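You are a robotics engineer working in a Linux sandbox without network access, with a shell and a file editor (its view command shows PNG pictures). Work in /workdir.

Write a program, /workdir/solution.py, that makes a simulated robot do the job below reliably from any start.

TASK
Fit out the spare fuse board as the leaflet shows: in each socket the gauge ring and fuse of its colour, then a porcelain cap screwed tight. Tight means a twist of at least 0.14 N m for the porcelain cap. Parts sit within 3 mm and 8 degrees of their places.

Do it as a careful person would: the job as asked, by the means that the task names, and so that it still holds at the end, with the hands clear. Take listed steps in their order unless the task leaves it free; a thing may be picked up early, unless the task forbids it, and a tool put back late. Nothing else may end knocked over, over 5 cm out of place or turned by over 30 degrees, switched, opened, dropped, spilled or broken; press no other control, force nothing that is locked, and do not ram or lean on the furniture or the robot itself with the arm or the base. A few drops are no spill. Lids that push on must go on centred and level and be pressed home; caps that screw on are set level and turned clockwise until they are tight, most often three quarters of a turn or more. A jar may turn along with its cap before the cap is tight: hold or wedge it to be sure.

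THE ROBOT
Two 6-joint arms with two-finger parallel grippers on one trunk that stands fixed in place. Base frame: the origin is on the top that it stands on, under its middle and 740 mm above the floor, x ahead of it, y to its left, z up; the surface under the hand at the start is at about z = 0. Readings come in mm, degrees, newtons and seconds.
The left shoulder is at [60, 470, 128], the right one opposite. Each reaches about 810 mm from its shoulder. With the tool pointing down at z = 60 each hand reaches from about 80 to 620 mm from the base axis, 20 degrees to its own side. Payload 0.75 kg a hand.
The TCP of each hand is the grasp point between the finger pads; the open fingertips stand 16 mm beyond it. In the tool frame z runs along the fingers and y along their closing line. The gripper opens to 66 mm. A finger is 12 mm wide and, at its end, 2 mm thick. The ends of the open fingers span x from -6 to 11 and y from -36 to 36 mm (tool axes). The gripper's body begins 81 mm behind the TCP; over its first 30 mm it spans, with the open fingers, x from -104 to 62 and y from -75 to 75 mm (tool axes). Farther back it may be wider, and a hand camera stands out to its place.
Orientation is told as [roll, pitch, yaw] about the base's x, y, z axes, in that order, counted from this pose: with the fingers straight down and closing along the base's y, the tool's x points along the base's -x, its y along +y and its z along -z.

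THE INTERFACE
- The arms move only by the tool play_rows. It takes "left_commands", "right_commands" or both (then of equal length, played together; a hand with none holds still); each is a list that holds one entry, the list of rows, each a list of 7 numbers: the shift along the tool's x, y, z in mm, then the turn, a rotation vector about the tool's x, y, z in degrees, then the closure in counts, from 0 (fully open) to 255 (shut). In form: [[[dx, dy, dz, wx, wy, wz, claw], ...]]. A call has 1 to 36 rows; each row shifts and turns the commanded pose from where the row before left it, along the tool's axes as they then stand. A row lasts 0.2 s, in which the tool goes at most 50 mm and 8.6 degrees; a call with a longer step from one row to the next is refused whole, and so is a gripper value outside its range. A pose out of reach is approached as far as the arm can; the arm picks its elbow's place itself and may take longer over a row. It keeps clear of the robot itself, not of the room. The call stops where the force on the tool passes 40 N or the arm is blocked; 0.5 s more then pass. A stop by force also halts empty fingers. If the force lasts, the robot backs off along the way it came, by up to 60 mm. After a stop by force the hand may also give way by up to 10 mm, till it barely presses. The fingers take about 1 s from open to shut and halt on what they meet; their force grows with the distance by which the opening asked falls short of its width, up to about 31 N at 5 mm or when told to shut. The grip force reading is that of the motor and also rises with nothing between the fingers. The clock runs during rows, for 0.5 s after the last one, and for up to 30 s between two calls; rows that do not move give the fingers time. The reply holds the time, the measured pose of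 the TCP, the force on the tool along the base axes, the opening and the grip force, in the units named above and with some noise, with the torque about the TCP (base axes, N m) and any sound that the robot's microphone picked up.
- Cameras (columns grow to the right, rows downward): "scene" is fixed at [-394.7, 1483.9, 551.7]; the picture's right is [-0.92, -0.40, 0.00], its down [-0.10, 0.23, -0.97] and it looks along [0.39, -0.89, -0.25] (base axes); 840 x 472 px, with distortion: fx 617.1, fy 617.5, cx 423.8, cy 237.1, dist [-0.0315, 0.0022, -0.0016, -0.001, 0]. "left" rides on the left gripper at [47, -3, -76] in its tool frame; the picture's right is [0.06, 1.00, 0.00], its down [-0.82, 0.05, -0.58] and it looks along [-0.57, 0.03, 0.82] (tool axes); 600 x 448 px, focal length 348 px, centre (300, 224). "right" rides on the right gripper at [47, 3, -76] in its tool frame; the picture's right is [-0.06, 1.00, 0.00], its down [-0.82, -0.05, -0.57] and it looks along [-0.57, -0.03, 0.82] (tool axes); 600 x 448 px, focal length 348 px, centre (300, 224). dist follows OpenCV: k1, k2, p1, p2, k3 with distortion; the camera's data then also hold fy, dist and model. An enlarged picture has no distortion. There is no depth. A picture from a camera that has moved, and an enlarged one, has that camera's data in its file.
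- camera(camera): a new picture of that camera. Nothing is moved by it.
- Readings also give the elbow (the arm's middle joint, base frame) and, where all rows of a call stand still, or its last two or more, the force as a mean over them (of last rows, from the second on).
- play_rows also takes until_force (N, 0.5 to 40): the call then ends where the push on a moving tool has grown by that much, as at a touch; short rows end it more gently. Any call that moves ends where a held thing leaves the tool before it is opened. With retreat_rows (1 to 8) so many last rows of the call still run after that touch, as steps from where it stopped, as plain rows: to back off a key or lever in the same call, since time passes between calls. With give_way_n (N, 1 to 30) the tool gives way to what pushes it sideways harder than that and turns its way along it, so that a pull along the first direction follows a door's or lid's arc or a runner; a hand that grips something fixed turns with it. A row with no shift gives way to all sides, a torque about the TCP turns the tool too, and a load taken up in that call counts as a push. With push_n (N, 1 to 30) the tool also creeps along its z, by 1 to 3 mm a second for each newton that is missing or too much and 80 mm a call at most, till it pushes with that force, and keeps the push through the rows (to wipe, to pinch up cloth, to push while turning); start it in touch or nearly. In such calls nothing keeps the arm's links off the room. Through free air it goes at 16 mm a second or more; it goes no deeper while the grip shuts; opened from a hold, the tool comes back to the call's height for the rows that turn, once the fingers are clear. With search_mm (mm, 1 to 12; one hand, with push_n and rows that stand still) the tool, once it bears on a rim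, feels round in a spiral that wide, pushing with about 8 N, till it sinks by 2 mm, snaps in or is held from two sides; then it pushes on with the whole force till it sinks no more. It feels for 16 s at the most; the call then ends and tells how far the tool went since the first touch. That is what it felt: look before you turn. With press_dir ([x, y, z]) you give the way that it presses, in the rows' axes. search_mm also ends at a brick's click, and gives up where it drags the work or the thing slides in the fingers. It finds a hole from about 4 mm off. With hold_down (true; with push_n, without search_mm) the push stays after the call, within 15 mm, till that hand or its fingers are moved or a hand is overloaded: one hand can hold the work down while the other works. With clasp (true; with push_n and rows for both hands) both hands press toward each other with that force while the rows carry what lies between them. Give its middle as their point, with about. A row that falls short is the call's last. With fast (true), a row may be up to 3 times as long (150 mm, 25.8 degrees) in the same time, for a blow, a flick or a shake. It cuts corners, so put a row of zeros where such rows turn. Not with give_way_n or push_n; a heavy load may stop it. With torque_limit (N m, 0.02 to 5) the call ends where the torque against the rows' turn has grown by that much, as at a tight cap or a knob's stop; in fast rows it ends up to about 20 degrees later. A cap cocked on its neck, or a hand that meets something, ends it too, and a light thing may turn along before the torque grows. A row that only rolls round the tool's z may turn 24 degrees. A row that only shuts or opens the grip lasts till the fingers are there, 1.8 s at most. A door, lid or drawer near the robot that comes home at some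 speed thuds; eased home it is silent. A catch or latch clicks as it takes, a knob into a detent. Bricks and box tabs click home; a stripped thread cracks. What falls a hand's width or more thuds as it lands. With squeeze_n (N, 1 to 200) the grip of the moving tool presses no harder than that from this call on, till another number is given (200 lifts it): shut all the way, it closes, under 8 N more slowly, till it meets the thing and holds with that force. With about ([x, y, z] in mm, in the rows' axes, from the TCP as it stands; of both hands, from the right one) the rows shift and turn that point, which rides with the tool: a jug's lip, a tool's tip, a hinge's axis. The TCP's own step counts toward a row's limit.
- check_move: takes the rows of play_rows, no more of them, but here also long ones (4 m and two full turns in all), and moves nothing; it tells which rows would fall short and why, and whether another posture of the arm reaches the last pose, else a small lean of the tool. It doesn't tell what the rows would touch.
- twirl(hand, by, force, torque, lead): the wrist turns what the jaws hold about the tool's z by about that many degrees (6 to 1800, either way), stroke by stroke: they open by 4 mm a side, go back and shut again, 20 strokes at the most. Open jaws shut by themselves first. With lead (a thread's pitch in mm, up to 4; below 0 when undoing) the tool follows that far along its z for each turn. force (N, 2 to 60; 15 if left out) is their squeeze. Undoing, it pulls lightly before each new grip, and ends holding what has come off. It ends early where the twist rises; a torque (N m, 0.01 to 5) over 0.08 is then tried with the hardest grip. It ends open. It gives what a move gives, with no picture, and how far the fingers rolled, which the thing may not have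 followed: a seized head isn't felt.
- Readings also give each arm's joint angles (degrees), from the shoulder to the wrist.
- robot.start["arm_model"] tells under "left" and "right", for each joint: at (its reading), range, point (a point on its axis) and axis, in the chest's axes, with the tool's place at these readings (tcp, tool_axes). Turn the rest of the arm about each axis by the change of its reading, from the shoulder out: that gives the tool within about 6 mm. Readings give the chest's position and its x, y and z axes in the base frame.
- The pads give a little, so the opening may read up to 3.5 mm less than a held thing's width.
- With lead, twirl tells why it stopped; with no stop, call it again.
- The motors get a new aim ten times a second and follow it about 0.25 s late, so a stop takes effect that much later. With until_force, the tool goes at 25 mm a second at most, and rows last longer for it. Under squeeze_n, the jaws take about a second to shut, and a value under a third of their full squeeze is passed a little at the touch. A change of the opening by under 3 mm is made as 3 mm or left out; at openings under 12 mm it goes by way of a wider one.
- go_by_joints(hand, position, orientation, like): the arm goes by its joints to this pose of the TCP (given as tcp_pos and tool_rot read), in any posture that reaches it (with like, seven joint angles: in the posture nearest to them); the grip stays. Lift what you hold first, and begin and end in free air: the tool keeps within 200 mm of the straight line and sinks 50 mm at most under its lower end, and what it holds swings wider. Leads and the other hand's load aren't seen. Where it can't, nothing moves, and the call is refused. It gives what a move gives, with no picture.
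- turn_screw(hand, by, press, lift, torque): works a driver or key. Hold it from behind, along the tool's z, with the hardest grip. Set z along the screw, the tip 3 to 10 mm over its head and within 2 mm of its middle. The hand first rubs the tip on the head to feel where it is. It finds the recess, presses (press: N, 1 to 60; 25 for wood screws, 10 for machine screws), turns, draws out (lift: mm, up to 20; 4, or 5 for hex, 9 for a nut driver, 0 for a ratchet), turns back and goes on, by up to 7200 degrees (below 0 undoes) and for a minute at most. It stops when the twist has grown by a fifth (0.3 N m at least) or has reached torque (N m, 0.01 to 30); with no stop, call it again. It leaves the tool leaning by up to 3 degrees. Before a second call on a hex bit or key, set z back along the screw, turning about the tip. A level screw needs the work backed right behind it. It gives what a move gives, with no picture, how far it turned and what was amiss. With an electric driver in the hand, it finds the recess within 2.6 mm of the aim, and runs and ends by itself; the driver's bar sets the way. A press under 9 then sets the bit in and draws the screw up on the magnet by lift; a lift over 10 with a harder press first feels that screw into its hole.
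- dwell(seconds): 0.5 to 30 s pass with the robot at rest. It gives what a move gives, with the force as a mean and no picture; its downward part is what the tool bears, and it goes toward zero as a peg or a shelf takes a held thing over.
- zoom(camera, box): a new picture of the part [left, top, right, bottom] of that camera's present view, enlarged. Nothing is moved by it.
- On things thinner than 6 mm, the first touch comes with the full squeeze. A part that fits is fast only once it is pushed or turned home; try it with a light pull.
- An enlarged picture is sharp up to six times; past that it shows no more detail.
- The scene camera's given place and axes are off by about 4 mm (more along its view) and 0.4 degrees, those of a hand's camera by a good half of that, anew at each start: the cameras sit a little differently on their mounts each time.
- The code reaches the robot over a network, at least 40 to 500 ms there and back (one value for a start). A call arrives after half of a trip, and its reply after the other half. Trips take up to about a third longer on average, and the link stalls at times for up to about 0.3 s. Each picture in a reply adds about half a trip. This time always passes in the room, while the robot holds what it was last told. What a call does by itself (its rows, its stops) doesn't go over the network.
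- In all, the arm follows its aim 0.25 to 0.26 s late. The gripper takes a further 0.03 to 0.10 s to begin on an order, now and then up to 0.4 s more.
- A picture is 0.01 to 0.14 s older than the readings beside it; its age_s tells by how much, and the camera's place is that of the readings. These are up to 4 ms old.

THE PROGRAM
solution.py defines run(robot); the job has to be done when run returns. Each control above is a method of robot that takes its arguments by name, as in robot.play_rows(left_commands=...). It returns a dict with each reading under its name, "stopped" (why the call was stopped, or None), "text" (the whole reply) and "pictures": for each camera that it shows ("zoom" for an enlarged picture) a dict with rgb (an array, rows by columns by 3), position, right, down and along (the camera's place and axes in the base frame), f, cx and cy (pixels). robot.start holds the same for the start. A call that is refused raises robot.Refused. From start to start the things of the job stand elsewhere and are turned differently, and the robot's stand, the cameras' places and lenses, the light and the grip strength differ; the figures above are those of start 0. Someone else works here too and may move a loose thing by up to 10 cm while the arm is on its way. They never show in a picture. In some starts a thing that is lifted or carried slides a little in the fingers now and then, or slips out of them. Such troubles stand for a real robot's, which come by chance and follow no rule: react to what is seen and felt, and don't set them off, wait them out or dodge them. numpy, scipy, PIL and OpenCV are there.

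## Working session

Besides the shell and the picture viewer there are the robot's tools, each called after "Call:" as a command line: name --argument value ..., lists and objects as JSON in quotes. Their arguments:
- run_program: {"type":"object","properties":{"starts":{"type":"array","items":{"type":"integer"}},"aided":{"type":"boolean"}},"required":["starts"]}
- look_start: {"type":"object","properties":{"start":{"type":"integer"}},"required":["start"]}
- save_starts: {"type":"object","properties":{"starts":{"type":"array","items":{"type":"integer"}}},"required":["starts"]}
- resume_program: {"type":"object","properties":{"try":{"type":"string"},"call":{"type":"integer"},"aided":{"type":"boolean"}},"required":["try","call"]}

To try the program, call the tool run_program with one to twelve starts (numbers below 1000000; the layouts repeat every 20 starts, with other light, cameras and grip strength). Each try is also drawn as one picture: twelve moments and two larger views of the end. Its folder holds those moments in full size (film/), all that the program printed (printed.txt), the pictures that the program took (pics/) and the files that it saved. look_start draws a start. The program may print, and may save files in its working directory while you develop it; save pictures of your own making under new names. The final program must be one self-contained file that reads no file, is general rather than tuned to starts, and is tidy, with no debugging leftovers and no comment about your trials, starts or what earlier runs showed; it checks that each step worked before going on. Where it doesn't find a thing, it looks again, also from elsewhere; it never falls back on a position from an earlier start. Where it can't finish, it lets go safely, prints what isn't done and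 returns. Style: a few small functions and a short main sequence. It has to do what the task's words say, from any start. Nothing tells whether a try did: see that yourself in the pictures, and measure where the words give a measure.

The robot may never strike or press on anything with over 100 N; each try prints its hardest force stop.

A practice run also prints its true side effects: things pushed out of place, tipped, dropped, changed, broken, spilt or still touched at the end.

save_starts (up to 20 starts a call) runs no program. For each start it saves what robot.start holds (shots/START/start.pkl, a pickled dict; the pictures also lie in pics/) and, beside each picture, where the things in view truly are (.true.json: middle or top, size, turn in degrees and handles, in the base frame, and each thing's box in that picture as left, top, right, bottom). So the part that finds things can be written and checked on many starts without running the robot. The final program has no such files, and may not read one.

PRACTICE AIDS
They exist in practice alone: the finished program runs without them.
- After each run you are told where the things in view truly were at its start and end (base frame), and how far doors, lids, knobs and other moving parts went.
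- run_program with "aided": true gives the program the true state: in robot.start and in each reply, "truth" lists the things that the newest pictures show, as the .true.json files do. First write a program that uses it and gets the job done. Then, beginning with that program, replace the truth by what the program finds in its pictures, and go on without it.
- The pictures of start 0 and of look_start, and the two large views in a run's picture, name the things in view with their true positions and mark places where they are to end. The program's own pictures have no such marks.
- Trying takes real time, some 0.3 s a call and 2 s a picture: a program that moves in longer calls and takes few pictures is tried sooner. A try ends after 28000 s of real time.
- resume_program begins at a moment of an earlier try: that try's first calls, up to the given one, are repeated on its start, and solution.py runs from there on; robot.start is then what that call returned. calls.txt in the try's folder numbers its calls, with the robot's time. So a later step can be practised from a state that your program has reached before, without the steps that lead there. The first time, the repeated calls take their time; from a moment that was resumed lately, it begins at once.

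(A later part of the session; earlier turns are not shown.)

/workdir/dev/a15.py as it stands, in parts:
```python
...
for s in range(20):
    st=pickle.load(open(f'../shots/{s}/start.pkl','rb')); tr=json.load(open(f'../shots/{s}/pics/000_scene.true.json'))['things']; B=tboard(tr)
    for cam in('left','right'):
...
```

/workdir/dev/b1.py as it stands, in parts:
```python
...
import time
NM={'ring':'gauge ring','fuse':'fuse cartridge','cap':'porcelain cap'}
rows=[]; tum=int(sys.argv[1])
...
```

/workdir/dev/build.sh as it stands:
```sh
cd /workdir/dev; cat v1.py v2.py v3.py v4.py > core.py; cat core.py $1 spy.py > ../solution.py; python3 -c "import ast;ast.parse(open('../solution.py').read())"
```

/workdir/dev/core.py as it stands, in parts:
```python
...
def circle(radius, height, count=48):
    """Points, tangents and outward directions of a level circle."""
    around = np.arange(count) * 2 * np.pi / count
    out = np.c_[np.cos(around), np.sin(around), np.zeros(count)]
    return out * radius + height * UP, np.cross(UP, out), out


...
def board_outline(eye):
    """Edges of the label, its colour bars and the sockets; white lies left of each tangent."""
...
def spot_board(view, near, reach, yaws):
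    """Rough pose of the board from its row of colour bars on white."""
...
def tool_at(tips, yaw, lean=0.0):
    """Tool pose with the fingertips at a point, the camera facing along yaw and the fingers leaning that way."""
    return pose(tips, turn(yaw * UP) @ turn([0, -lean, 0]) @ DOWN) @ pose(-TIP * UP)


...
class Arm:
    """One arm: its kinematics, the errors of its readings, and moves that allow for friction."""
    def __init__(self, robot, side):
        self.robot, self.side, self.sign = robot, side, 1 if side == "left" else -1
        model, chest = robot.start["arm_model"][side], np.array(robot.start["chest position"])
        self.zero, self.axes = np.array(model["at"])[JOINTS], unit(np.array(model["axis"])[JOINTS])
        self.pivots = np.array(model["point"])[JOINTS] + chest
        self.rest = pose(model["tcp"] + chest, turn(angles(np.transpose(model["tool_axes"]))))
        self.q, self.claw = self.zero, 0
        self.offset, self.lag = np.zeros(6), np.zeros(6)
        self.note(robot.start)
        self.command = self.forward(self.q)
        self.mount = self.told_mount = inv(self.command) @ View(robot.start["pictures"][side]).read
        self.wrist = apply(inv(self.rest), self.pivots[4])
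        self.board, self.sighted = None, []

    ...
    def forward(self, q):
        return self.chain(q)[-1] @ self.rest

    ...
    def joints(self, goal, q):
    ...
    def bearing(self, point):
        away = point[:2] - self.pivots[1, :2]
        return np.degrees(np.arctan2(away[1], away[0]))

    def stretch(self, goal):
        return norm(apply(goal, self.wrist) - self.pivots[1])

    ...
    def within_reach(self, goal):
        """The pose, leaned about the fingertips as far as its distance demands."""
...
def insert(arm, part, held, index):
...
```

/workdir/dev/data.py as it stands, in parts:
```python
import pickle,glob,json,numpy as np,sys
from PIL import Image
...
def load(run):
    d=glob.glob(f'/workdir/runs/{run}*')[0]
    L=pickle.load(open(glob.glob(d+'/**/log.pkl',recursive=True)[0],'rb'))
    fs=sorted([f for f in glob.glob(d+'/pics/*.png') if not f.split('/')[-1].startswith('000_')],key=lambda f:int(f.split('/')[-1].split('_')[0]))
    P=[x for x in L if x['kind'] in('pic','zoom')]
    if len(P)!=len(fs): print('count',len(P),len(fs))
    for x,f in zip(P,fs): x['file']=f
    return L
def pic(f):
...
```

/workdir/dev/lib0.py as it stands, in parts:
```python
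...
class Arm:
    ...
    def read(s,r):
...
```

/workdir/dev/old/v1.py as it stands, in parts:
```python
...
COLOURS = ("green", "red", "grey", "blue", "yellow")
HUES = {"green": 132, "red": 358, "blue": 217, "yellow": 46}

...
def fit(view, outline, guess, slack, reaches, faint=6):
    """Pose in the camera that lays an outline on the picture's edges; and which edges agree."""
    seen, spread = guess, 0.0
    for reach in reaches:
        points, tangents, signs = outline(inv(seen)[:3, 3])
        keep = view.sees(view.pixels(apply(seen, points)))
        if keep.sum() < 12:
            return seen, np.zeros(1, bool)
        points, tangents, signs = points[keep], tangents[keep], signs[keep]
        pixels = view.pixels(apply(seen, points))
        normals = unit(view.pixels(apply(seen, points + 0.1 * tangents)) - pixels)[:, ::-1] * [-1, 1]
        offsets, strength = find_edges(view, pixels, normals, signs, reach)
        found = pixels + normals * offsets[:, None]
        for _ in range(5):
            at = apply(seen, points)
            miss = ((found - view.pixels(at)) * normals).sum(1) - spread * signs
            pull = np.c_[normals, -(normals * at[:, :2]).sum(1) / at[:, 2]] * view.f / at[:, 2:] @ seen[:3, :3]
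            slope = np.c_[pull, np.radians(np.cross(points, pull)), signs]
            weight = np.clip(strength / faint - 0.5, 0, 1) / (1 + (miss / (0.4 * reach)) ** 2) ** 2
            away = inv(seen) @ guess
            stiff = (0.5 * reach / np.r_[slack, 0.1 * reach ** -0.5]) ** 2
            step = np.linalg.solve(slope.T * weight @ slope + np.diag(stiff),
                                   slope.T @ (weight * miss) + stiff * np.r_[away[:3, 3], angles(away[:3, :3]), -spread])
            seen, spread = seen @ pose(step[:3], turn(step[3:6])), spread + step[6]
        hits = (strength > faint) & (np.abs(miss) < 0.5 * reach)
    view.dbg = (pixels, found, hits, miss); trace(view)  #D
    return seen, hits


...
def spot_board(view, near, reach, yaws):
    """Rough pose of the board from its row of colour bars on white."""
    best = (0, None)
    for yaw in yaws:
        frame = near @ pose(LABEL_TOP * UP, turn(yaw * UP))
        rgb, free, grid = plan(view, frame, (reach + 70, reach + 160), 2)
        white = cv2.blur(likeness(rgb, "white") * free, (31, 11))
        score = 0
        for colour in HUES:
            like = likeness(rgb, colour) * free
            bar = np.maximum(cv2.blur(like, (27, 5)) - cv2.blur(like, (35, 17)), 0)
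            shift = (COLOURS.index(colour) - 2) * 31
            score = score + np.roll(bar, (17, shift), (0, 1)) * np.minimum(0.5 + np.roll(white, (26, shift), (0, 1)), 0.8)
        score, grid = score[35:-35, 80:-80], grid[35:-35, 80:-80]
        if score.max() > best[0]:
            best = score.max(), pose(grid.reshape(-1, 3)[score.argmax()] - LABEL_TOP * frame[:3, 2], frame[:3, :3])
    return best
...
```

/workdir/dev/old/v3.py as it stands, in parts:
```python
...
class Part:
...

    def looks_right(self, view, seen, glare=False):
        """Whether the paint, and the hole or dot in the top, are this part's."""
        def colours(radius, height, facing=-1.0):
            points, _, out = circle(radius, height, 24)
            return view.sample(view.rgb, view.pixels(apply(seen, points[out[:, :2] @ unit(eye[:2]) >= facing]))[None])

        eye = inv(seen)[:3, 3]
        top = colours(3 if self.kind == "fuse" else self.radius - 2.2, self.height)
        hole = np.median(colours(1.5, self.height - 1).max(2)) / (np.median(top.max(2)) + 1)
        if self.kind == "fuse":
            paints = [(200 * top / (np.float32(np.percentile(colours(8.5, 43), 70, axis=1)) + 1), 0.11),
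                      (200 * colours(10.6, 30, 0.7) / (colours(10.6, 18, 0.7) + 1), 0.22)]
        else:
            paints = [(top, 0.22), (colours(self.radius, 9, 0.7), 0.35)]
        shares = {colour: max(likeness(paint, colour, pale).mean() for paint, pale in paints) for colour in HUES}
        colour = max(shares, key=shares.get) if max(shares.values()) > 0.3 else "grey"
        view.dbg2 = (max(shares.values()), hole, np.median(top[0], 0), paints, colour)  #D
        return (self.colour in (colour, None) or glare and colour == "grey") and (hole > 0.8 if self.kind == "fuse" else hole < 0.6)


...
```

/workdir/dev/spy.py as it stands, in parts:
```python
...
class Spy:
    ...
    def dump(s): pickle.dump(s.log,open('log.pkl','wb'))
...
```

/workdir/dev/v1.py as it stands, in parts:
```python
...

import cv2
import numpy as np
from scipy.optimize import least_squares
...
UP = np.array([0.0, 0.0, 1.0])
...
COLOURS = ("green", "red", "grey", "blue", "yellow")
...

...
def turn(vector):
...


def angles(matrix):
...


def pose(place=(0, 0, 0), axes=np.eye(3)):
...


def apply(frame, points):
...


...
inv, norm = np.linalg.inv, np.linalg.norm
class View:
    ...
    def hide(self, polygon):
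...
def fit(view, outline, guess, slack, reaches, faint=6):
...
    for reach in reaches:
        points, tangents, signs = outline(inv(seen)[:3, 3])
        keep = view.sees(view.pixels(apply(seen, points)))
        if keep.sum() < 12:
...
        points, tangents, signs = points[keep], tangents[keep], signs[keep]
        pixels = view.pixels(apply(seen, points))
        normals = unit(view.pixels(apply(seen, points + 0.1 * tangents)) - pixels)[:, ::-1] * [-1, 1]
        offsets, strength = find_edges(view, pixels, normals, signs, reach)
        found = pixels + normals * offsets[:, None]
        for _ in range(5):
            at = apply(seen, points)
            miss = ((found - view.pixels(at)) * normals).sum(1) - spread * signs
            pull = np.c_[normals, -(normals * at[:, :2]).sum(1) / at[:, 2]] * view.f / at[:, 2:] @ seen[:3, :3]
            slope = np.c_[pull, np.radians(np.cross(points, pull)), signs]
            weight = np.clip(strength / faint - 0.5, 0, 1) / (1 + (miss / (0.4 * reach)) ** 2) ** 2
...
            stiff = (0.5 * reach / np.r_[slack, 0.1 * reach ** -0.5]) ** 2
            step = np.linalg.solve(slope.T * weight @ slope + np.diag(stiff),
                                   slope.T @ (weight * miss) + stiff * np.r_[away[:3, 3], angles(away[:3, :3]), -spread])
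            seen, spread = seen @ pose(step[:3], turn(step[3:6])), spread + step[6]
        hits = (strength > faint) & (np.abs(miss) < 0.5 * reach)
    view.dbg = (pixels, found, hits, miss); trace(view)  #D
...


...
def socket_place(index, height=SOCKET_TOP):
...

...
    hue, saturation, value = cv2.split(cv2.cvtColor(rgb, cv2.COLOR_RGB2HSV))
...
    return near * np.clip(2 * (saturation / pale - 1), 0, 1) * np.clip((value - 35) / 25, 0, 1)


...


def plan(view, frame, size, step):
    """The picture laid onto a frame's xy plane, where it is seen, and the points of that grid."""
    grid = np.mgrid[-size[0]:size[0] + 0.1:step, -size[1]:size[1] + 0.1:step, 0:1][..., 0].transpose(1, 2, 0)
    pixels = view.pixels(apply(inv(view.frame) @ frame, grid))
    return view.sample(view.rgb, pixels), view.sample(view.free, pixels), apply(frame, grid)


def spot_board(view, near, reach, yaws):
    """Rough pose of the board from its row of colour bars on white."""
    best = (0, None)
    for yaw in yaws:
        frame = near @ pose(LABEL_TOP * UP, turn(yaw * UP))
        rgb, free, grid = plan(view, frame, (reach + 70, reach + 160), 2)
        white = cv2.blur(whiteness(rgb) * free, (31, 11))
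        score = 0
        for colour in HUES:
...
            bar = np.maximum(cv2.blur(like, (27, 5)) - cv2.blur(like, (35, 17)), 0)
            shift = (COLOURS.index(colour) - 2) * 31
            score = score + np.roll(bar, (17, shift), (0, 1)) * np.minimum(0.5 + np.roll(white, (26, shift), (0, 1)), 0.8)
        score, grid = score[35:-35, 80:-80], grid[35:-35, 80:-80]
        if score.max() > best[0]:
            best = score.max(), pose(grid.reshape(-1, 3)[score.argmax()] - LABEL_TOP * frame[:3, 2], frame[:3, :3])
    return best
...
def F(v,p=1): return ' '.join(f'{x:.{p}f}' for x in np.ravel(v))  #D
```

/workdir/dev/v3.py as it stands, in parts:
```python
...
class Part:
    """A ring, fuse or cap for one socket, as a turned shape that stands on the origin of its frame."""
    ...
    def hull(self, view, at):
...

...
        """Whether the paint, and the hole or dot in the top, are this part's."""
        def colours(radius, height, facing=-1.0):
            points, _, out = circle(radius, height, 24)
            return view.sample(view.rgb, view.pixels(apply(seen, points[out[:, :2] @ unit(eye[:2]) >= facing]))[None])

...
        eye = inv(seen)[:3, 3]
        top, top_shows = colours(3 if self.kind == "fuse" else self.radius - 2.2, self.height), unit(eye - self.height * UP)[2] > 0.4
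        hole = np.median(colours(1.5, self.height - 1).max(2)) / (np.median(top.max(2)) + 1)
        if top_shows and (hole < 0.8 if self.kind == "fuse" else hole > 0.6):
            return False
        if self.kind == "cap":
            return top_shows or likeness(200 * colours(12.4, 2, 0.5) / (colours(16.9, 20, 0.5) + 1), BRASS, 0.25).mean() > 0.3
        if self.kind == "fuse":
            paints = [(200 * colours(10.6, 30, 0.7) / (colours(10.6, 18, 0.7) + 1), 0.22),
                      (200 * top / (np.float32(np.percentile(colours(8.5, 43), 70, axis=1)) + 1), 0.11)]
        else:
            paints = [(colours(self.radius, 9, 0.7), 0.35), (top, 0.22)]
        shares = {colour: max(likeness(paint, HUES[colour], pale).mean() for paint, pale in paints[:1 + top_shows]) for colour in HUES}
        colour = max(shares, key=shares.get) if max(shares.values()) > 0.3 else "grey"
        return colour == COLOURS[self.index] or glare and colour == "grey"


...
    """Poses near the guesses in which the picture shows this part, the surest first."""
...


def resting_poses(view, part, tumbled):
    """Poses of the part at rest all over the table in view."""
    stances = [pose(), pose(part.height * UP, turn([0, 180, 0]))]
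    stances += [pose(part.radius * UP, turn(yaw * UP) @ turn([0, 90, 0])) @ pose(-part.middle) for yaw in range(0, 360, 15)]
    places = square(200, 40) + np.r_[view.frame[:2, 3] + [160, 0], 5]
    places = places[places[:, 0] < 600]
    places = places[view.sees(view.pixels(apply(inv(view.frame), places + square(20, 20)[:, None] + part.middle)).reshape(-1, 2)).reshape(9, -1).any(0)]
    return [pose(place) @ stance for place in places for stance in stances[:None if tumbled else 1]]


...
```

```bash
cd /workdir/dev && python3 - <<'E'
s=open('v1.py').read()
s=s.replace('HUES = {"green": 132, "red": 358, "blue": 217, "yellow": 46}','HUES = {"green": (132, 45), "red": (358, 16), "blue": (217, 25), "yellow": (46, 15)}\nBRASS = (37, 20)')
a=s.index('def likeness'); b=s.index('def plan')
s=s[:a]+'''def likeness(rgb, shade, pale=0.3):
    """How much each pixel has a shade (a hue and its spread), from 0 to 1."""
    hue, saturation, value = cv2.split(cv2.cvtColor(rgb, cv2.COLOR_RGB2HSV))
    near = np.clip(2 - 2 * np.abs((hue - shade[0] + 180) % 360 - 180) / shade[1], 0, 1)
    return near * np.clip(2 * (saturation / pale - 1), 0, 1) * np.clip((value - 35) / 25, 0, 1)


def whiteness(rgb):
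    return np.clip((rgb.min(2) - 110) / 60, 0, 1) * np.clip(10 * rgb.min(2) / (rgb.max(2) + 1) - 7.5, 0, 1)


'''+s[b:]
s=s.replace('likeness(rgb, "white")','whiteness(rgb)').replace('like = likeness(rgb, colour) * free','like = likeness(rgb, HUES[colour]) * free')
open('v1.py','w').write(s)
s=open('v3.py').read()
s=s.replace('+ 1), "yellow").mean() > 0.3','+ 1), BRASS, 0.25).mean() > 0.3').replace('likeness(paint, colour, pale)','likeness(paint, HUES[colour], pale)')
s='\n'.join(l for l in s.split('\n') if 'view.dbg2 =' not in l)
a=s.index('def spot_part'); b=s.index('def resting_poses')
s=s[:a]+'''def spot_part(view, part, guesses, reach, glare=False, screens=()):
    """Poses near the guesses in which the picture shows this part, the surest first."""
    outline, fits, found = partial(part.outline, screens=screens), [], []
    for _, at in sorted((slide(view, outline, guess, reach) for guess in guesses), key=lambda item: -item[0])[:40]:
        tilt, size = 0.5 if at[2, 2] > 0.9 else 5, max(1, 250 / norm((at - view.frame)[:3, 3]))
        at, hits = fit(view, outline, at, [2 * size] * 3 + [tilt, tilt, 0.01], (3 * size, 2 * size, 3, 2, 2))
        sureness = hits.mean() + slide(view, outline, at, 0)[0]
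        view.cand.append((at, hits, part.looks_right(view, at, glare), sureness))  #D
        if hits.sum() > 45 and sureness > 0.9 and part.looks_right(view, at, glare):
            fits.append((sureness, at))
    for _, at in sorted(fits, key=lambda item: -item[0]):
        if all(norm(apply(at, part.middle) - apply(other, part.middle)) > 1.8 * part.radius for other in found):
            found.append(at)
    return found


'''+s[b:]
s=s.replace('def looks_right(self, view, seen, glare=False):','def looks_right(self, view, at, glare=False):').replace("        eye = inv(seen)[:3, 3]\n        top,","        seen = inv(view.frame) @ at\n        eye = inv(seen)[:3, 3]\n        top,")
open('v3.py','w').write(s)
s=open('v1.py').read()
s=s.replace('import cv2\n','from functools import partial\n\nimport cv2\n',1)
s=s.replace('''    """Pose in the camera that lays an outline on the picture's edges; and which edges agree."""
    seen, spread = guess, 0.0''','''    """The pose near a guess that lays an outline on the picture's edges; and which edges agree."""
    seen, spread = inv(view.frame) @ guess, 0.0''').replace('return seen, np.zeros(1, bool)','return guess, np.zeros(1, bool)').replace('away = inv(seen) @ guess','away = inv(view.frame @ seen) @ guess').replace('    return seen, hits','    return view.frame @ seen, hits')
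open('v1.py','w').write(s)
E
sh build.sh
cat > b4.py <<'E'
# close looks, in-hand and seat checks on run 015
from data import *
from core import *
import collections
R=collections.defaultdict(list)
for s in (0,1,4,5,6,7,8,9):
    L=load(f'015_start{s}'); fitted=[]
    for d in L:
        for t in d.get('said',[]):
            w=t.split(); tag=f"{s}:{d['n']}"
            if w[0]=='=====': part=Part(w[2],int(w[3]))
            if w[0]=='measure' and w[-1]=='True' and float(w[-2])>.55:
                p=np.array(w[3:6],float); v=view(d); v.cand=[]; spot_part(v,part,[pose(p+[4,-4,3])],15,True); c=v.cand[0]; last=p
                R['measure',part.kind].append((c[3],c[1].sum(),c[2],norm((c[0][:3,3]-p)[:2]),c[0][2,3]-p[2],tag))
            if w[0]=='gripped':
                st=d['state']['left' if 'left_commands' in d['kw'] else 'right']; pd=[x for x in L[:d['n']] if 'tool' in x][-1]; y=pd['tool'][:3,1]
                held=pose(np.array(w[2:5],float)*[1,0,1],pd['tool'][:3,:3].T@turn(np.degrees(np.arctan2(-y[0],y[1]))*UP))
            if w[0]=='held' and float(w[1])>10:
                v=view(d); sc,at=slide(v,part.outline,d['tool']@held,14,d['tool'][:3,[0,2,1]]); at,h=fit(v,part.outline,at,[2,.5,2,.5,3,.01],(8,6,4,3,2,2)); e=inv(d['tool']@held)@at
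                R['held',part.kind].append((h.mean(),h.sum(),e[0,3],e[2,3],angles(e[:3,:3])[1],tag)); v.hide(part.hull(v,at))
            if w[0]=='aim':
                for p in fitted: v.hide(p.hull(v,d['board']@pose(socket_place(p.index,p.seat)))) if p.kind!='ring' else 0
                sc,at=slide(v,board_outline,d['board'],15); at,h=fit(v,board_outline,at,[4,4,4,.5,.5,2],(12,8,6,4,3,2,2)); P=pose(socket_place(part.index)); e=inv(d['board']@P)@at@P
                R['aim',part.kind].append((h.mean(),h.sum(),norm(e[:2,3]-np.array(w[4:6],float)),e[2,3],angles(e[:3,:3])[2],tag))
        if 'check' in d:
            v=view(d); v.cand=[]; P=pose(socket_place(part.index,part.seat)); spot_part(v,part,[d['board']@P@pose(z*UP) for z in (0,8)],8,True,[(13.2,21.7,-30,53-part.seat)]); c=max(v.cand,key=lambda c:c[3]); fitted.append(part)
            for p in fitted: v.hide(p.hull(v,d['board']@pose(socket_place(p.index,p.seat)))) if p.kind!='ring' else 0
            sc,at=slide(v,board_outline,d['board'],15); at,h=fit(v,board_outline,at,[4,4,4,.5,.5,2],(12,8,6,4,3,2,2)); e=inv(at@P)@c[0]
            R['check',part.kind].append((c[3],c[1].sum(),c[2],norm(e[:2,3]),e[2,3],h.mean(),h.sum(),f"{s}:{d['n']}"))
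for k in sorted(R):
    A=np.array([r[:-1] for r in R[k]],float); print(*k,len(A),' | '.join(F(np.percentile(A[:,j],[0,5,50,95,100]),2 if j in(0,5) else 1) for j in range(A.shape[1])))
    print('     worst',[R[k][i][-1] for i in np.argsort(A[:,0])[:3]],'zmax',[R[k][i][-1] for i in np.argsort(-A[:,4])[:3]])
pickle.dump(dict(R),open('b4.pkl','wb'))
E
python3 b4.py
```

```text
aim cap 39 0.29 0.55 0.77 0.92 0.94 | 39.0 54.5 96.0 142.9 152.0 | 0.0 0.0 0.1 2.3 5.7 | -0.7 -0.4 0.1 1.1 1.2 | -2.9 -1.5 0.1 1.0 1.2
     worst ['5:691', '5:752', '5:601'] zmax ['9:654', '4:569', '9:713']
aim fuse 40 0.71 0.76 0.86 0.91 0.92 | 46.0 82.2 108.5 158.2 193.0 | 0.0 0.0 0.0 0.1 0.1 | -1.1 -0.6 0.0 0.8 1.0 | -0.1 -0.0 0.0 0.1 0.2
     worst ['5:323', '1:312', '0:342'] zmax ['0:430', '0:284', '1:312']
aim ring 40 0.76 0.79 0.85 0.91 0.94 | 92.0 94.0 113.5 180.1 188.0 | 0.0 0.0 0.0 0.1 0.1 | -2.0 -1.8 -0.3 0.1 0.2 | -0.1 -0.1 0.0 0.1 0.2
     worst ['1:108', '5:115', '0:118'] zmax ['0:62', '5:115', '8:114']
check cap 44 0.00 0.00 0.56 1.62 1.63 | 0.0 0.0 36.5 118.8 124.0 | 0.0 0.0 0.0 1.0 1.0 | 0.0 0.1 4.8 12.8 15.0 | -3.1 -2.5 0.3 9.6 12.0 | 0.16 0.42 0.74 0.84 0.85 | 22.0 46.9 104.5 166.0 192.0
     worst ['0:443', '0:643', '1:412'] zmax ['5:737', '6:595', '1:709']
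check fuse 40 0.00 0.00 0.39 0.54 0.55 | 0.0 0.0 25.5 40.1 42.0 | 0.0 0.0 1.0 1.0 1.0 | 2.3 2.9 6.1 11.9 11.9 | -1.1 -0.6 6.2 9.2 9.8 | 0.64 0.72 0.83 0.89 0.90 | 56.0 78.2 137.0 211.1 240.0
     worst ['0:228', '0:299', '1:272'] zmax ['0:269', '4:250', '7:280']
check ring 32 0.00 0.00 0.78 1.03 1.11 | 0.0 0.0 26.5 38.0 41.0 | 0.0 0.0 1.0 1.0 1.0 | 1.9 3.3 6.1 11.7 11.9 | -0.2 -0.0 7.7 10.0 10.3 | 0.76 0.76 0.84 0.88 0.89 | 111.0 119.0 161.0 206.8 222.0
     worst ['0:74', '1:70', '5:79'] zmax ['5:47', '6:47', '5:175']
held cap 55 0.50 0.74 0.86 0.91 0.93 | 61.0 80.1 91.0 100.9 108.0 | -7.6 -4.7 0.2 1.4 1.9 | -10.1 -6.9 -0.0 1.6 2.1 | -1.6 -0.5 0.4 1.5 3.5
     worst ['5:567', '5:601', '5:586'] zmax ['5:626', '9:548', '9:713']
held fuse 50 0.63 0.71 0.79 0.91 0.95 | 66.0 71.0 80.0 98.0 99.0 | -1.2 -0.6 0.6 2.0 2.5 | -5.8 -2.1 -0.5 0.8 1.7 | -2.0 -1.2 -0.2 0.5 0.6
     worst ['9:395', '9:309', '1:285'] zmax ['6:286', '1:312', '4:325']
held ring 59 0.74 0.80 0.92 0.97 0.99 | 71.0 75.9 87.0 94.1 95.0 | -1.0 -0.7 0.4 1.2 1.6 | -1.9 -0.5 0.2 1.6 2.2 | -1.1 -1.1 -0.4 0.5 2.5
     worst ['0:35', '9:36', '8:67'] zmax ['9:189', '5:162', '0:35']
measure cap 110 1.33 1.48 1.63 1.73 1.75 | 96.0 106.5 121.0 130.0 133.0 | 1.0 1.0 1.0 1.0 1.0 | 0.0 0.0 0.1 0.2 0.2 | -0.0 0.0 0.1 0.3 0.4
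     worst ['5:682', '7:317', '1:597'] zmax ['5:555', '5:458', '8:323']
measure fuse 99 1.02 1.26 1.53 1.65 1.67 | 80.0 102.8 120.0 132.2 137.0 | 1.0 1.0 1.0 1.0 1.0 | 0.0 0.0 0.1 0.2 0.3 | -0.7 -0.3 0.0 0.6 0.7
     worst ['7:220', '7:252', '7:254'] zmax ['0:362', '5:310', '8:204']
measure ring 117 1.31 1.47 1.65 1.78 1.84 | 97.0 106.6 117.0 123.2 126.0 | 1.0 1.0 1.0 1.0 1.0 | 0.0 0.0 0.0 0.1 0.1 | -0.1 -0.0 0.0 0.2 0.2
     worst ['7:147', '8:156', '0:180'] zmax ['0:25', '5:179', '9:24']
```

```bash
cd /workdir/dev && python3 - <<'E'
s=open('b4.py').read()
s=s.replace("        if 'check' in d:\n","        if 'check' in d:\n            nxt,part=part,Part(*d['check'])\n").replace("""h.sum(),f"{s}:{d['n']}"))\n""","""h.sum(),f"{s}:{d['n']}")); part=nxt\n""")
s=s.replace("for k in sorted(R):\n","for k in sorted(R):\n    if k[0] not in sys.argv: continue\n")
open('b4.py','w').write(s)
E
python3 b4.py check; python3 - <<'E'
import sys; sys.path.insert(0,'/workdir/dev')
from data import *
R=pickle.load(open('/workdir/dev/b4.pkl','rb'))
for k in (('held','cap'),('held','fuse')): print(k,[(F(r[:-1],1),r[-1]) for r in R[k] if abs(r[2])>3 or abs(r[3])>3])
print([(F(r[:-1],2),r[-1]) for r in sorted(R['aim','cap'])[:6]])
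E
```

```text
check cap 36 1.37 1.47 1.60 1.65 1.68 | 102.0 110.8 119.0 124.0 125.0 | 0.0 0.0 1.0 1.0 1.0 | 0.0 0.0 0.1 2.7 14.4 | 0.1 0.2 0.6 1.4 8.4 | 0.18 0.36 0.74 0.82 0.83 | 26.0 52.2 102.0 134.8 142.0
     worst ['7:485', '1:649', '0:532'] zmax ['5:678', '5:737', '0:701']
check fuse 40 1.29 1.35 1.48 1.56 1.60 | 89.0 91.9 105.0 116.0 118.0 | 1.0 1.0 1.0 1.0 1.0 | 0.2 0.3 1.0 1.6 2.0 | 0.6 1.3 2.2 3.5 3.6 | 0.69 0.73 0.82 0.87 0.89 | 79.0 92.4 148.5 197.1 205.0
     worst ['5:438', '1:412', '0:443'] zmax ['0:269', '8:317', '1:382']
check ring 40 0.90 1.02 1.28 1.54 1.61 | 32.0 38.9 54.0 68.0 71.0 | 1.0 1.0 1.0 1.0 1.0 | 0.2 0.2 0.8 1.4 1.5 | -2.0 -1.9 -0.8 0.4 2.0 | 0.76 0.76 0.84 0.88 0.89 | 111.0 123.5 176.0 216.3 242.0
     worst ['5:175', '5:223', '8:152'] zmax ['8:152', '6:47', '0:129']
('held', 'cap') [('0.5 61.0 -5.9 -8.9 -1.6', '5:567'), ('0.7 84.0 -4.5 -10.1 0.4', '5:586'), ('0.6 68.0 -7.6 -6.4 0.3', '5:601'), ('0.8 91.0 -5.2 -8.0 3.5', '5:626')]
('held', 'fuse') [('0.9 96.0 0.6 -5.8 -0.4', '4:234'), ('0.8 84.0 0.4 -4.2 -0.1', '5:387')]
[('0.34 51.00 1.63 -0.46 -1.88', '5:691'), ('0.39 63.00 2.94 -0.45 -0.36', '9:713'), ('0.40 63.00 0.19 -0.30 -2.15', '5:752'), ('0.58 52.00 0.04 -0.24 -1.06', '5:601'), ('0.61 57.00 5.33 0.06 -2.89', '5:626'), ('0.65 57.00 0.06 0.40 0.66', '5:567')]
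```

```bash
cd /workdir/dev && cat > b5.py <<'E'
from data import *
from core import *
ims=[]
for s,n,done in ((9,713,(0,1,4,3)),(5,691,(1,4))):
    L=load(f'015_start{s}'); d=L[n]; print(d['said']); v=view(d)
    for p in [Part('fuse',i) for i in range(5)]+[Part('cap',i) for i in done]: v.hide(p.hull(v,d['board']@pose(socket_place(p.index,p.seat))))
    P=d['fits'][0][0].astype(np.float32); v.hide(cv2.convexHull(P)[:,0])
    for y in (-6,-3,0,3,6):
        sc,at=slide(v,board_outline,d['board']@pose(axes=turn(y*UP)),20); a2,h=fit(v,board_outline,at,[4,4,4,.5,.5,2],(12,8,6,4,3,2,2)); print(y,F(sc,3),F((at-d['board'])[:3,3]),F((a2-d['board'])[:3,3]),h.sum(),F(h.mean(),2))
        if y==0:
            im=(pic(d)['rgb']*(0.6+0.4*v.free[...,None])).astype(np.uint8)
            for p,k in zip(v.dbg[0],h): cv2.circle(im,tuple(int(x) for x in p.round()),2,(0,200,0) if k else (255,0,255),-1)
    ims.append(im[:330])
Image.fromarray(np.hstack(ims)).save('m.png')
E
python3 b5.py
```

```text
['held 32.2 84 0.88 d -0.3 0.1 -0.9 r -0.1 2.2 0.0', 'aim 130 0.58 d -2.2 0.9 0.0 r 0.0 0.3 1.0']
-6 0.084 4.1 0.0 0.0 1.7 0.1 -1.1 24 0.16
-3 0.104 -4.1 0.0 0.0 -4.7 1.0 -0.4 60 0.40
0 0.158 -3.3 0.8 0.0 -3.5 1.4 0.1 105 0.75
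3 0.124 -6.6 1.7 0.0 -3.5 1.4 0.1 105 0.75
6 0.105 -13.3 1.7 0.0 -14.6 2.4 1.2 33 0.25
['held 33.4 53 0.57 d 2.2 -0.0 1.8 r -0.1 -3.4 0.0', 'aim 111 0.50 d -2.5 1.3 -0.4 r 0.2 0.4 -2.9']
-6 0.138 0.8 0.8 0.0 0.4 1.0 -0.1 62 0.41
-3 0.180 0.8 0.8 0.0 0.2 1.4 -0.2 94 0.62
0 0.124 -5.0 1.7 0.0 -1.8 1.6 -0.3 50 0.33
3 0.116 0.8 1.7 0.0 0.4 1.0 -0.0 38 0.27
6 0.093 -11.0 0.0 0.0 -11.7 1.1 -1.7 26 0.19
```

View /workdir/dev/m.png

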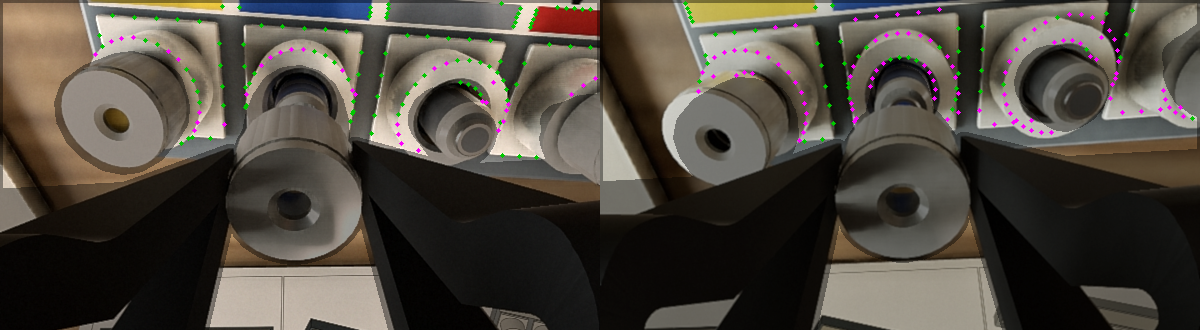

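```bash
cd /workdir/dev && python3 - <<'E'
from data import *
from core import *
import types,re,collections
st=pickle.load(open('../shots/0/start.pkl','rb')); a=Arm(types.SimpleNamespace(start=st),'right')
print(F(a.wrist),st['arm_model']['right']['range'])
def show(t,yaw,lean):
    t=np.array(t,float); g=tool_at(t,a.bearing(t) if yaw is None else yaw,lean); print(F(t,0),yaw,lean,'stretch',F(a.stretch(g),0),'q',F(a.joints(a.within_reach(g),a.q),0))
for z in (8,35,112): show([200,-85,z],None,-40)
show([200,-85,20],None,50); show([60,-300,210],0,0); show([60,-330,210],0,0); show([160,-560,210],0,0); show([94,-335,112],None,0); show([94,-335,15],None,0); show([200,-470,210],0,0)
R=sorted((round(norm(np.array(t['centre'][:2])-[60,-470])),s) for s in range(20) for t in json.load(open(f'../shots/{s}/pics/000_scene.true.json'))['things'] if t['name']=='porcelain cap'); print(R[:8],len(R))
C=collections.Counter()
for r in glob.glob('../runs/*'):
    try: L=pickle.load(open(r+'/log.pkl','rb'))
    except Exception: continue
    for d in L:
        if isinstance(d,dict) and d.get('text') and d.get('kind')=='play':
            for l in d['text'].split('\n'):
                if not re.match(r'(left|right|time|chest)',l): C[re.sub(r'[-\d.]+','N',l)[:230]]+=1
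for k,v in C.most_common(14): print(v,k)
for s in (0,1,7,9):
    L=load(f'015_start{s}'); T=[d['truth'] for d in L if 'check' in d][-1]; b=[t for t in T if 'board' in t['name']][0]; M=turn((b['yaw']+90)*UP)
    print([ (t['name'][0],F((np.array(t['centre'])-b['centre'])@M,0),t['tilt']) for t in T if t['name'][0] in 'f' and abs(((np.array(t['centre'])-b['centre'])@M)[1])>100])
E
```

```text
-0.0 -0.0 -199.7 [[-175.0, 175.0], [-104.0, 70.0], [0.0, 0.0], [2.0, 178.0], [-175.0, 175.0], [-105.0, 126.0], [-175.0, 175.0]]
200 -85 8 None -40 stretch 550 q 70 50 61 -0 110 -0
200 -85 35 None -40 stretch 553 q 70 47 59 -0 113 -0
200 -85 112 None -40 stretch 568 q 70 43 52 -0 125 -0
200 -85 20 None 50 stretch 246 q 70 7 143 0 -20 -0
60 -300 210 0 0 stretch 343 q 90 -36 122 0 94 90
60 -330 210 0 0 stretch 329 q 90 -42 126 0 97 90
160 -560 210 0 0 stretch 327 q -42 -43 126 -0 97 -42
94 -335 112 None 0 stretch 243 q 76 -41 144 -0 78 -0
94 -335 15 None 0 stretch 173 q 76 -29 158 0 51 -0
200 -470 210 0 0 stretch 329 q -0 -42 126 -0 97 -0
[(135, 18), (139, 6), (141, 12), (162, 0), (162, 3), (165, 19), (173, 5), (175, 8)] 94
20 stopped in row N (right hand): the torque grew by the amount asked; the commanded pose is now the measured one
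15 stopped in row N (left hand): the torque grew by the amount asked; the commanded pose is now the measured one
4 stopped in row N (right hand): the held thing left the tool; the commanded pose is now the measured one
4 stops so far: N, the hardest at N N
2 heard: thud
2 the left wrist leant on something, up to N N
1 stopped in row N (left hand): the held thing left the tool; the commanded pose is now the measured one
1 stopped in row N (left hand): the force on the tool passed its limit at N N (the readings are from after the stop); the commanded pose is now the measured one
[('f', '14 125 26', 0), ('f', '14 -126 26', 0)]
[('f', '13 126 26', 0), ('f', '14 -126 26', 0)]
[('f', '13 126 26', 0), ('f', '15 -126 26', 0)]
[('f', '14 126 26', 0), ('f', '14 -126 26', 0)]
```

```bash
cd /workdir/dev && grep -l "leant" ../runs/*/log.pkl; python3 - <<'E'
from data import *
from core import *
import core
A=[]
for s in (0,1,4,5,6,7,8,9):
    L=load(f'015_start{s}')
    T=[d['truth'] for d in L if d.get('check')==('ring',2)][-1]; b=[t for t in T if 'board' in t['name']][0]; M=turn((b['yaw']+90)*UP)
    print(s,b['size'],sorted([tuple(((np.array(t['centre'])-b['centre'])@M).round(0)[1::-1].astype(int).tolist()) for t in T if t['name'][0]=='g']))
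    A+=[d for d in L if any(t.startswith('board') for t in d.get('said',[])) and d['board'] is not None][::2]
for P in (61.5,62,62.5,63,63.5):
    core.PITCH=P; r=[]
    for d in A:
        v=view(d); sc,at=spot_board(v,d['board'],40,(-3,0,3)); at,h=fit(v,board_outline,at,[20,20,20,5,5,5],(12,8,6,4,3,2,2)); r.append((h.mean(),np.abs(v.dbg[3][h]).mean(),at[2,3]))
    print(P,F(np.mean(r,0),3))
E
```

```text
../runs/012_start0/log.pkl
0 [320.0, 110.0, 54.0] [(-126, 14), (-63, 14), (1, 14), (64, 14), (127, 14)]
1 [320.0, 110.0, 54.0] [(-127, 14), (-63, 15), (0, 14), (64, 14), (126, 14)]
4 [320.0, 110.0, 54.0] [(-125, 14), (-64, 15), (0, 14), (64, 13), (127, 15)]
5 [320.0, 110.0, 54.0] [(-127, 14), (-64, 15), (1, 14), (64, 14), (127, 14)]
6 [320.0, 110.0, 54.0] [(-127, 14), (-62, 13), (-1, 14), (64, 14), (127, 14)]
7 [320.0, 110.0, 54.0] [(-127, 14), (-64, 14), (0, 15), (62, 14), (126, 15)]
8 [320.0, 110.0, 54.0] [(-127, 14), (-64, 14), (0, 14), (63, 13), (126, 14)]
9 [320.0, 110.0, 54.0] [(-126, 15), (-62, 14), (0, 14), (63, 14), (126, 14)]
61.5 0.848 0.317 0.472
62 0.864 0.260 -0.484
62.5 0.852 0.301 -1.449
63 0.802 0.335 -2.288
63.5 0.751 0.350 -2.948
```

```bash
cd /workdir/dev && cat > b6.py <<'E'
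# scale hypothesis + joint calibration, against truth
from data import *
from core import *
import core,types,collections
def scaled(k):
    def o(eye):
        P,T,S=board_outline((eye-54*UP)/k+54*UP); return (P-54*UP)*k+54*UP,T,S
    return o
R=collections.defaultdict(list)
for s in (0,1,4,6,7,8,9):
    L=load(f'015_start{s}'); st=pickle.load(open(f'../shots/{s}/start.pkl','rb')); arms={c:Arm(types.SimpleNamespace(start=st),c) for c in('left','right')}
    D=[d for d in L if any(t.startswith('cal') for t in d.get('said',[]))]; rough=[spot_board(view(d),pose([380,0,0]),100,range(-15,16,3))[1] for d in D]
    M=[]
    for d in L:
        for t in d.get('said',[]):
            w=t.split()
            if w[0]=='measure' and w[-1]=='True' and float(w[-2])>.55: M.append((d,w[2],np.array(w[3:6],float)))
    for k in (1,63.2/62):
        S=[(d['kw']['camera'],d['q'],inv(d['tool'])@fit(view(d),scaled(k),r,[20,20,20,5,5,5],(12,8,6,4,3,2,2))[0]) for d,r in zip(D,rough)]
        def tool(c,q,x): return arms[c].forward(q+(x[:6] if c=='left' else x[6:12]))
        def mis(x):
            E=[inv(pose([*x[12:14],0],turn(x[14]*UP)))@tool(c,q,x)@b for c,q,b in S]
            return np.concatenate([x[:12]/2]+[np.r_[e[:3,3],3*angles(e[:3,:3])] for e in E])
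        x=least_squares(mis,np.r_[np.zeros(12),380,0,0],loss='soft_l1',f_scale=2).x; r=mis(x)[12:]; R[k,'res'].append([r.std(),abs(r).max(),x[:12].std()])
        for d,kind,p in M:
            p=apply(tool(d['kw']['camera'],d['q'],x)@inv(d['tool']),p); t=min([t for t in d['truth'] if kind in t['name'].split() and 'tray' not in t['name'] and 'board' not in t['name']],key=lambda t:norm(t['centre'][:2]-p[:2]))
            R[k,kind].append(p-[*t['centre'][:2],t['foot_top_z'][0]])
for k in sorted(R): print(F(k[0],3),k[1],'mean',F(np.mean(R[k],0),2),'sd',F(np.std(R[k],0),2),'max',F(np.abs(R[k]).max(0),1))
E
python3 b6.py
```

```text
1.000 cap mean 1.64 1.31 0.35 sd 4.17 2.09 1.31 max 10.0 6.3 5.3
1.000 fuse mean 2.42 -0.95 0.52 sd 5.18 2.64 0.98 max 11.7 5.0 3.2
1.000 res mean 0.69 2.26 1.64 sd 0.09 0.72 0.44 max 0.8 3.4 2.5
1.000 ring mean 2.43 -0.33 -0.26 sd 4.93 2.04 1.01 max 12.9 4.3 2.7
1.019 cap mean 2.83 0.60 2.94 sd 4.03 1.76 1.04 max 10.1 3.7 5.4
1.019 fuse mean 3.14 0.81 3.38 sd 5.18 2.36 1.19 max 10.9 5.5 6.7
1.019 res mean 0.60 1.89 1.60 sd 0.11 0.53 0.41 max 0.8 2.7 2.4
1.019 ring mean 3.52 0.60 2.21 sd 4.76 1.50 0.79 max 11.9 4.5 3.7
```

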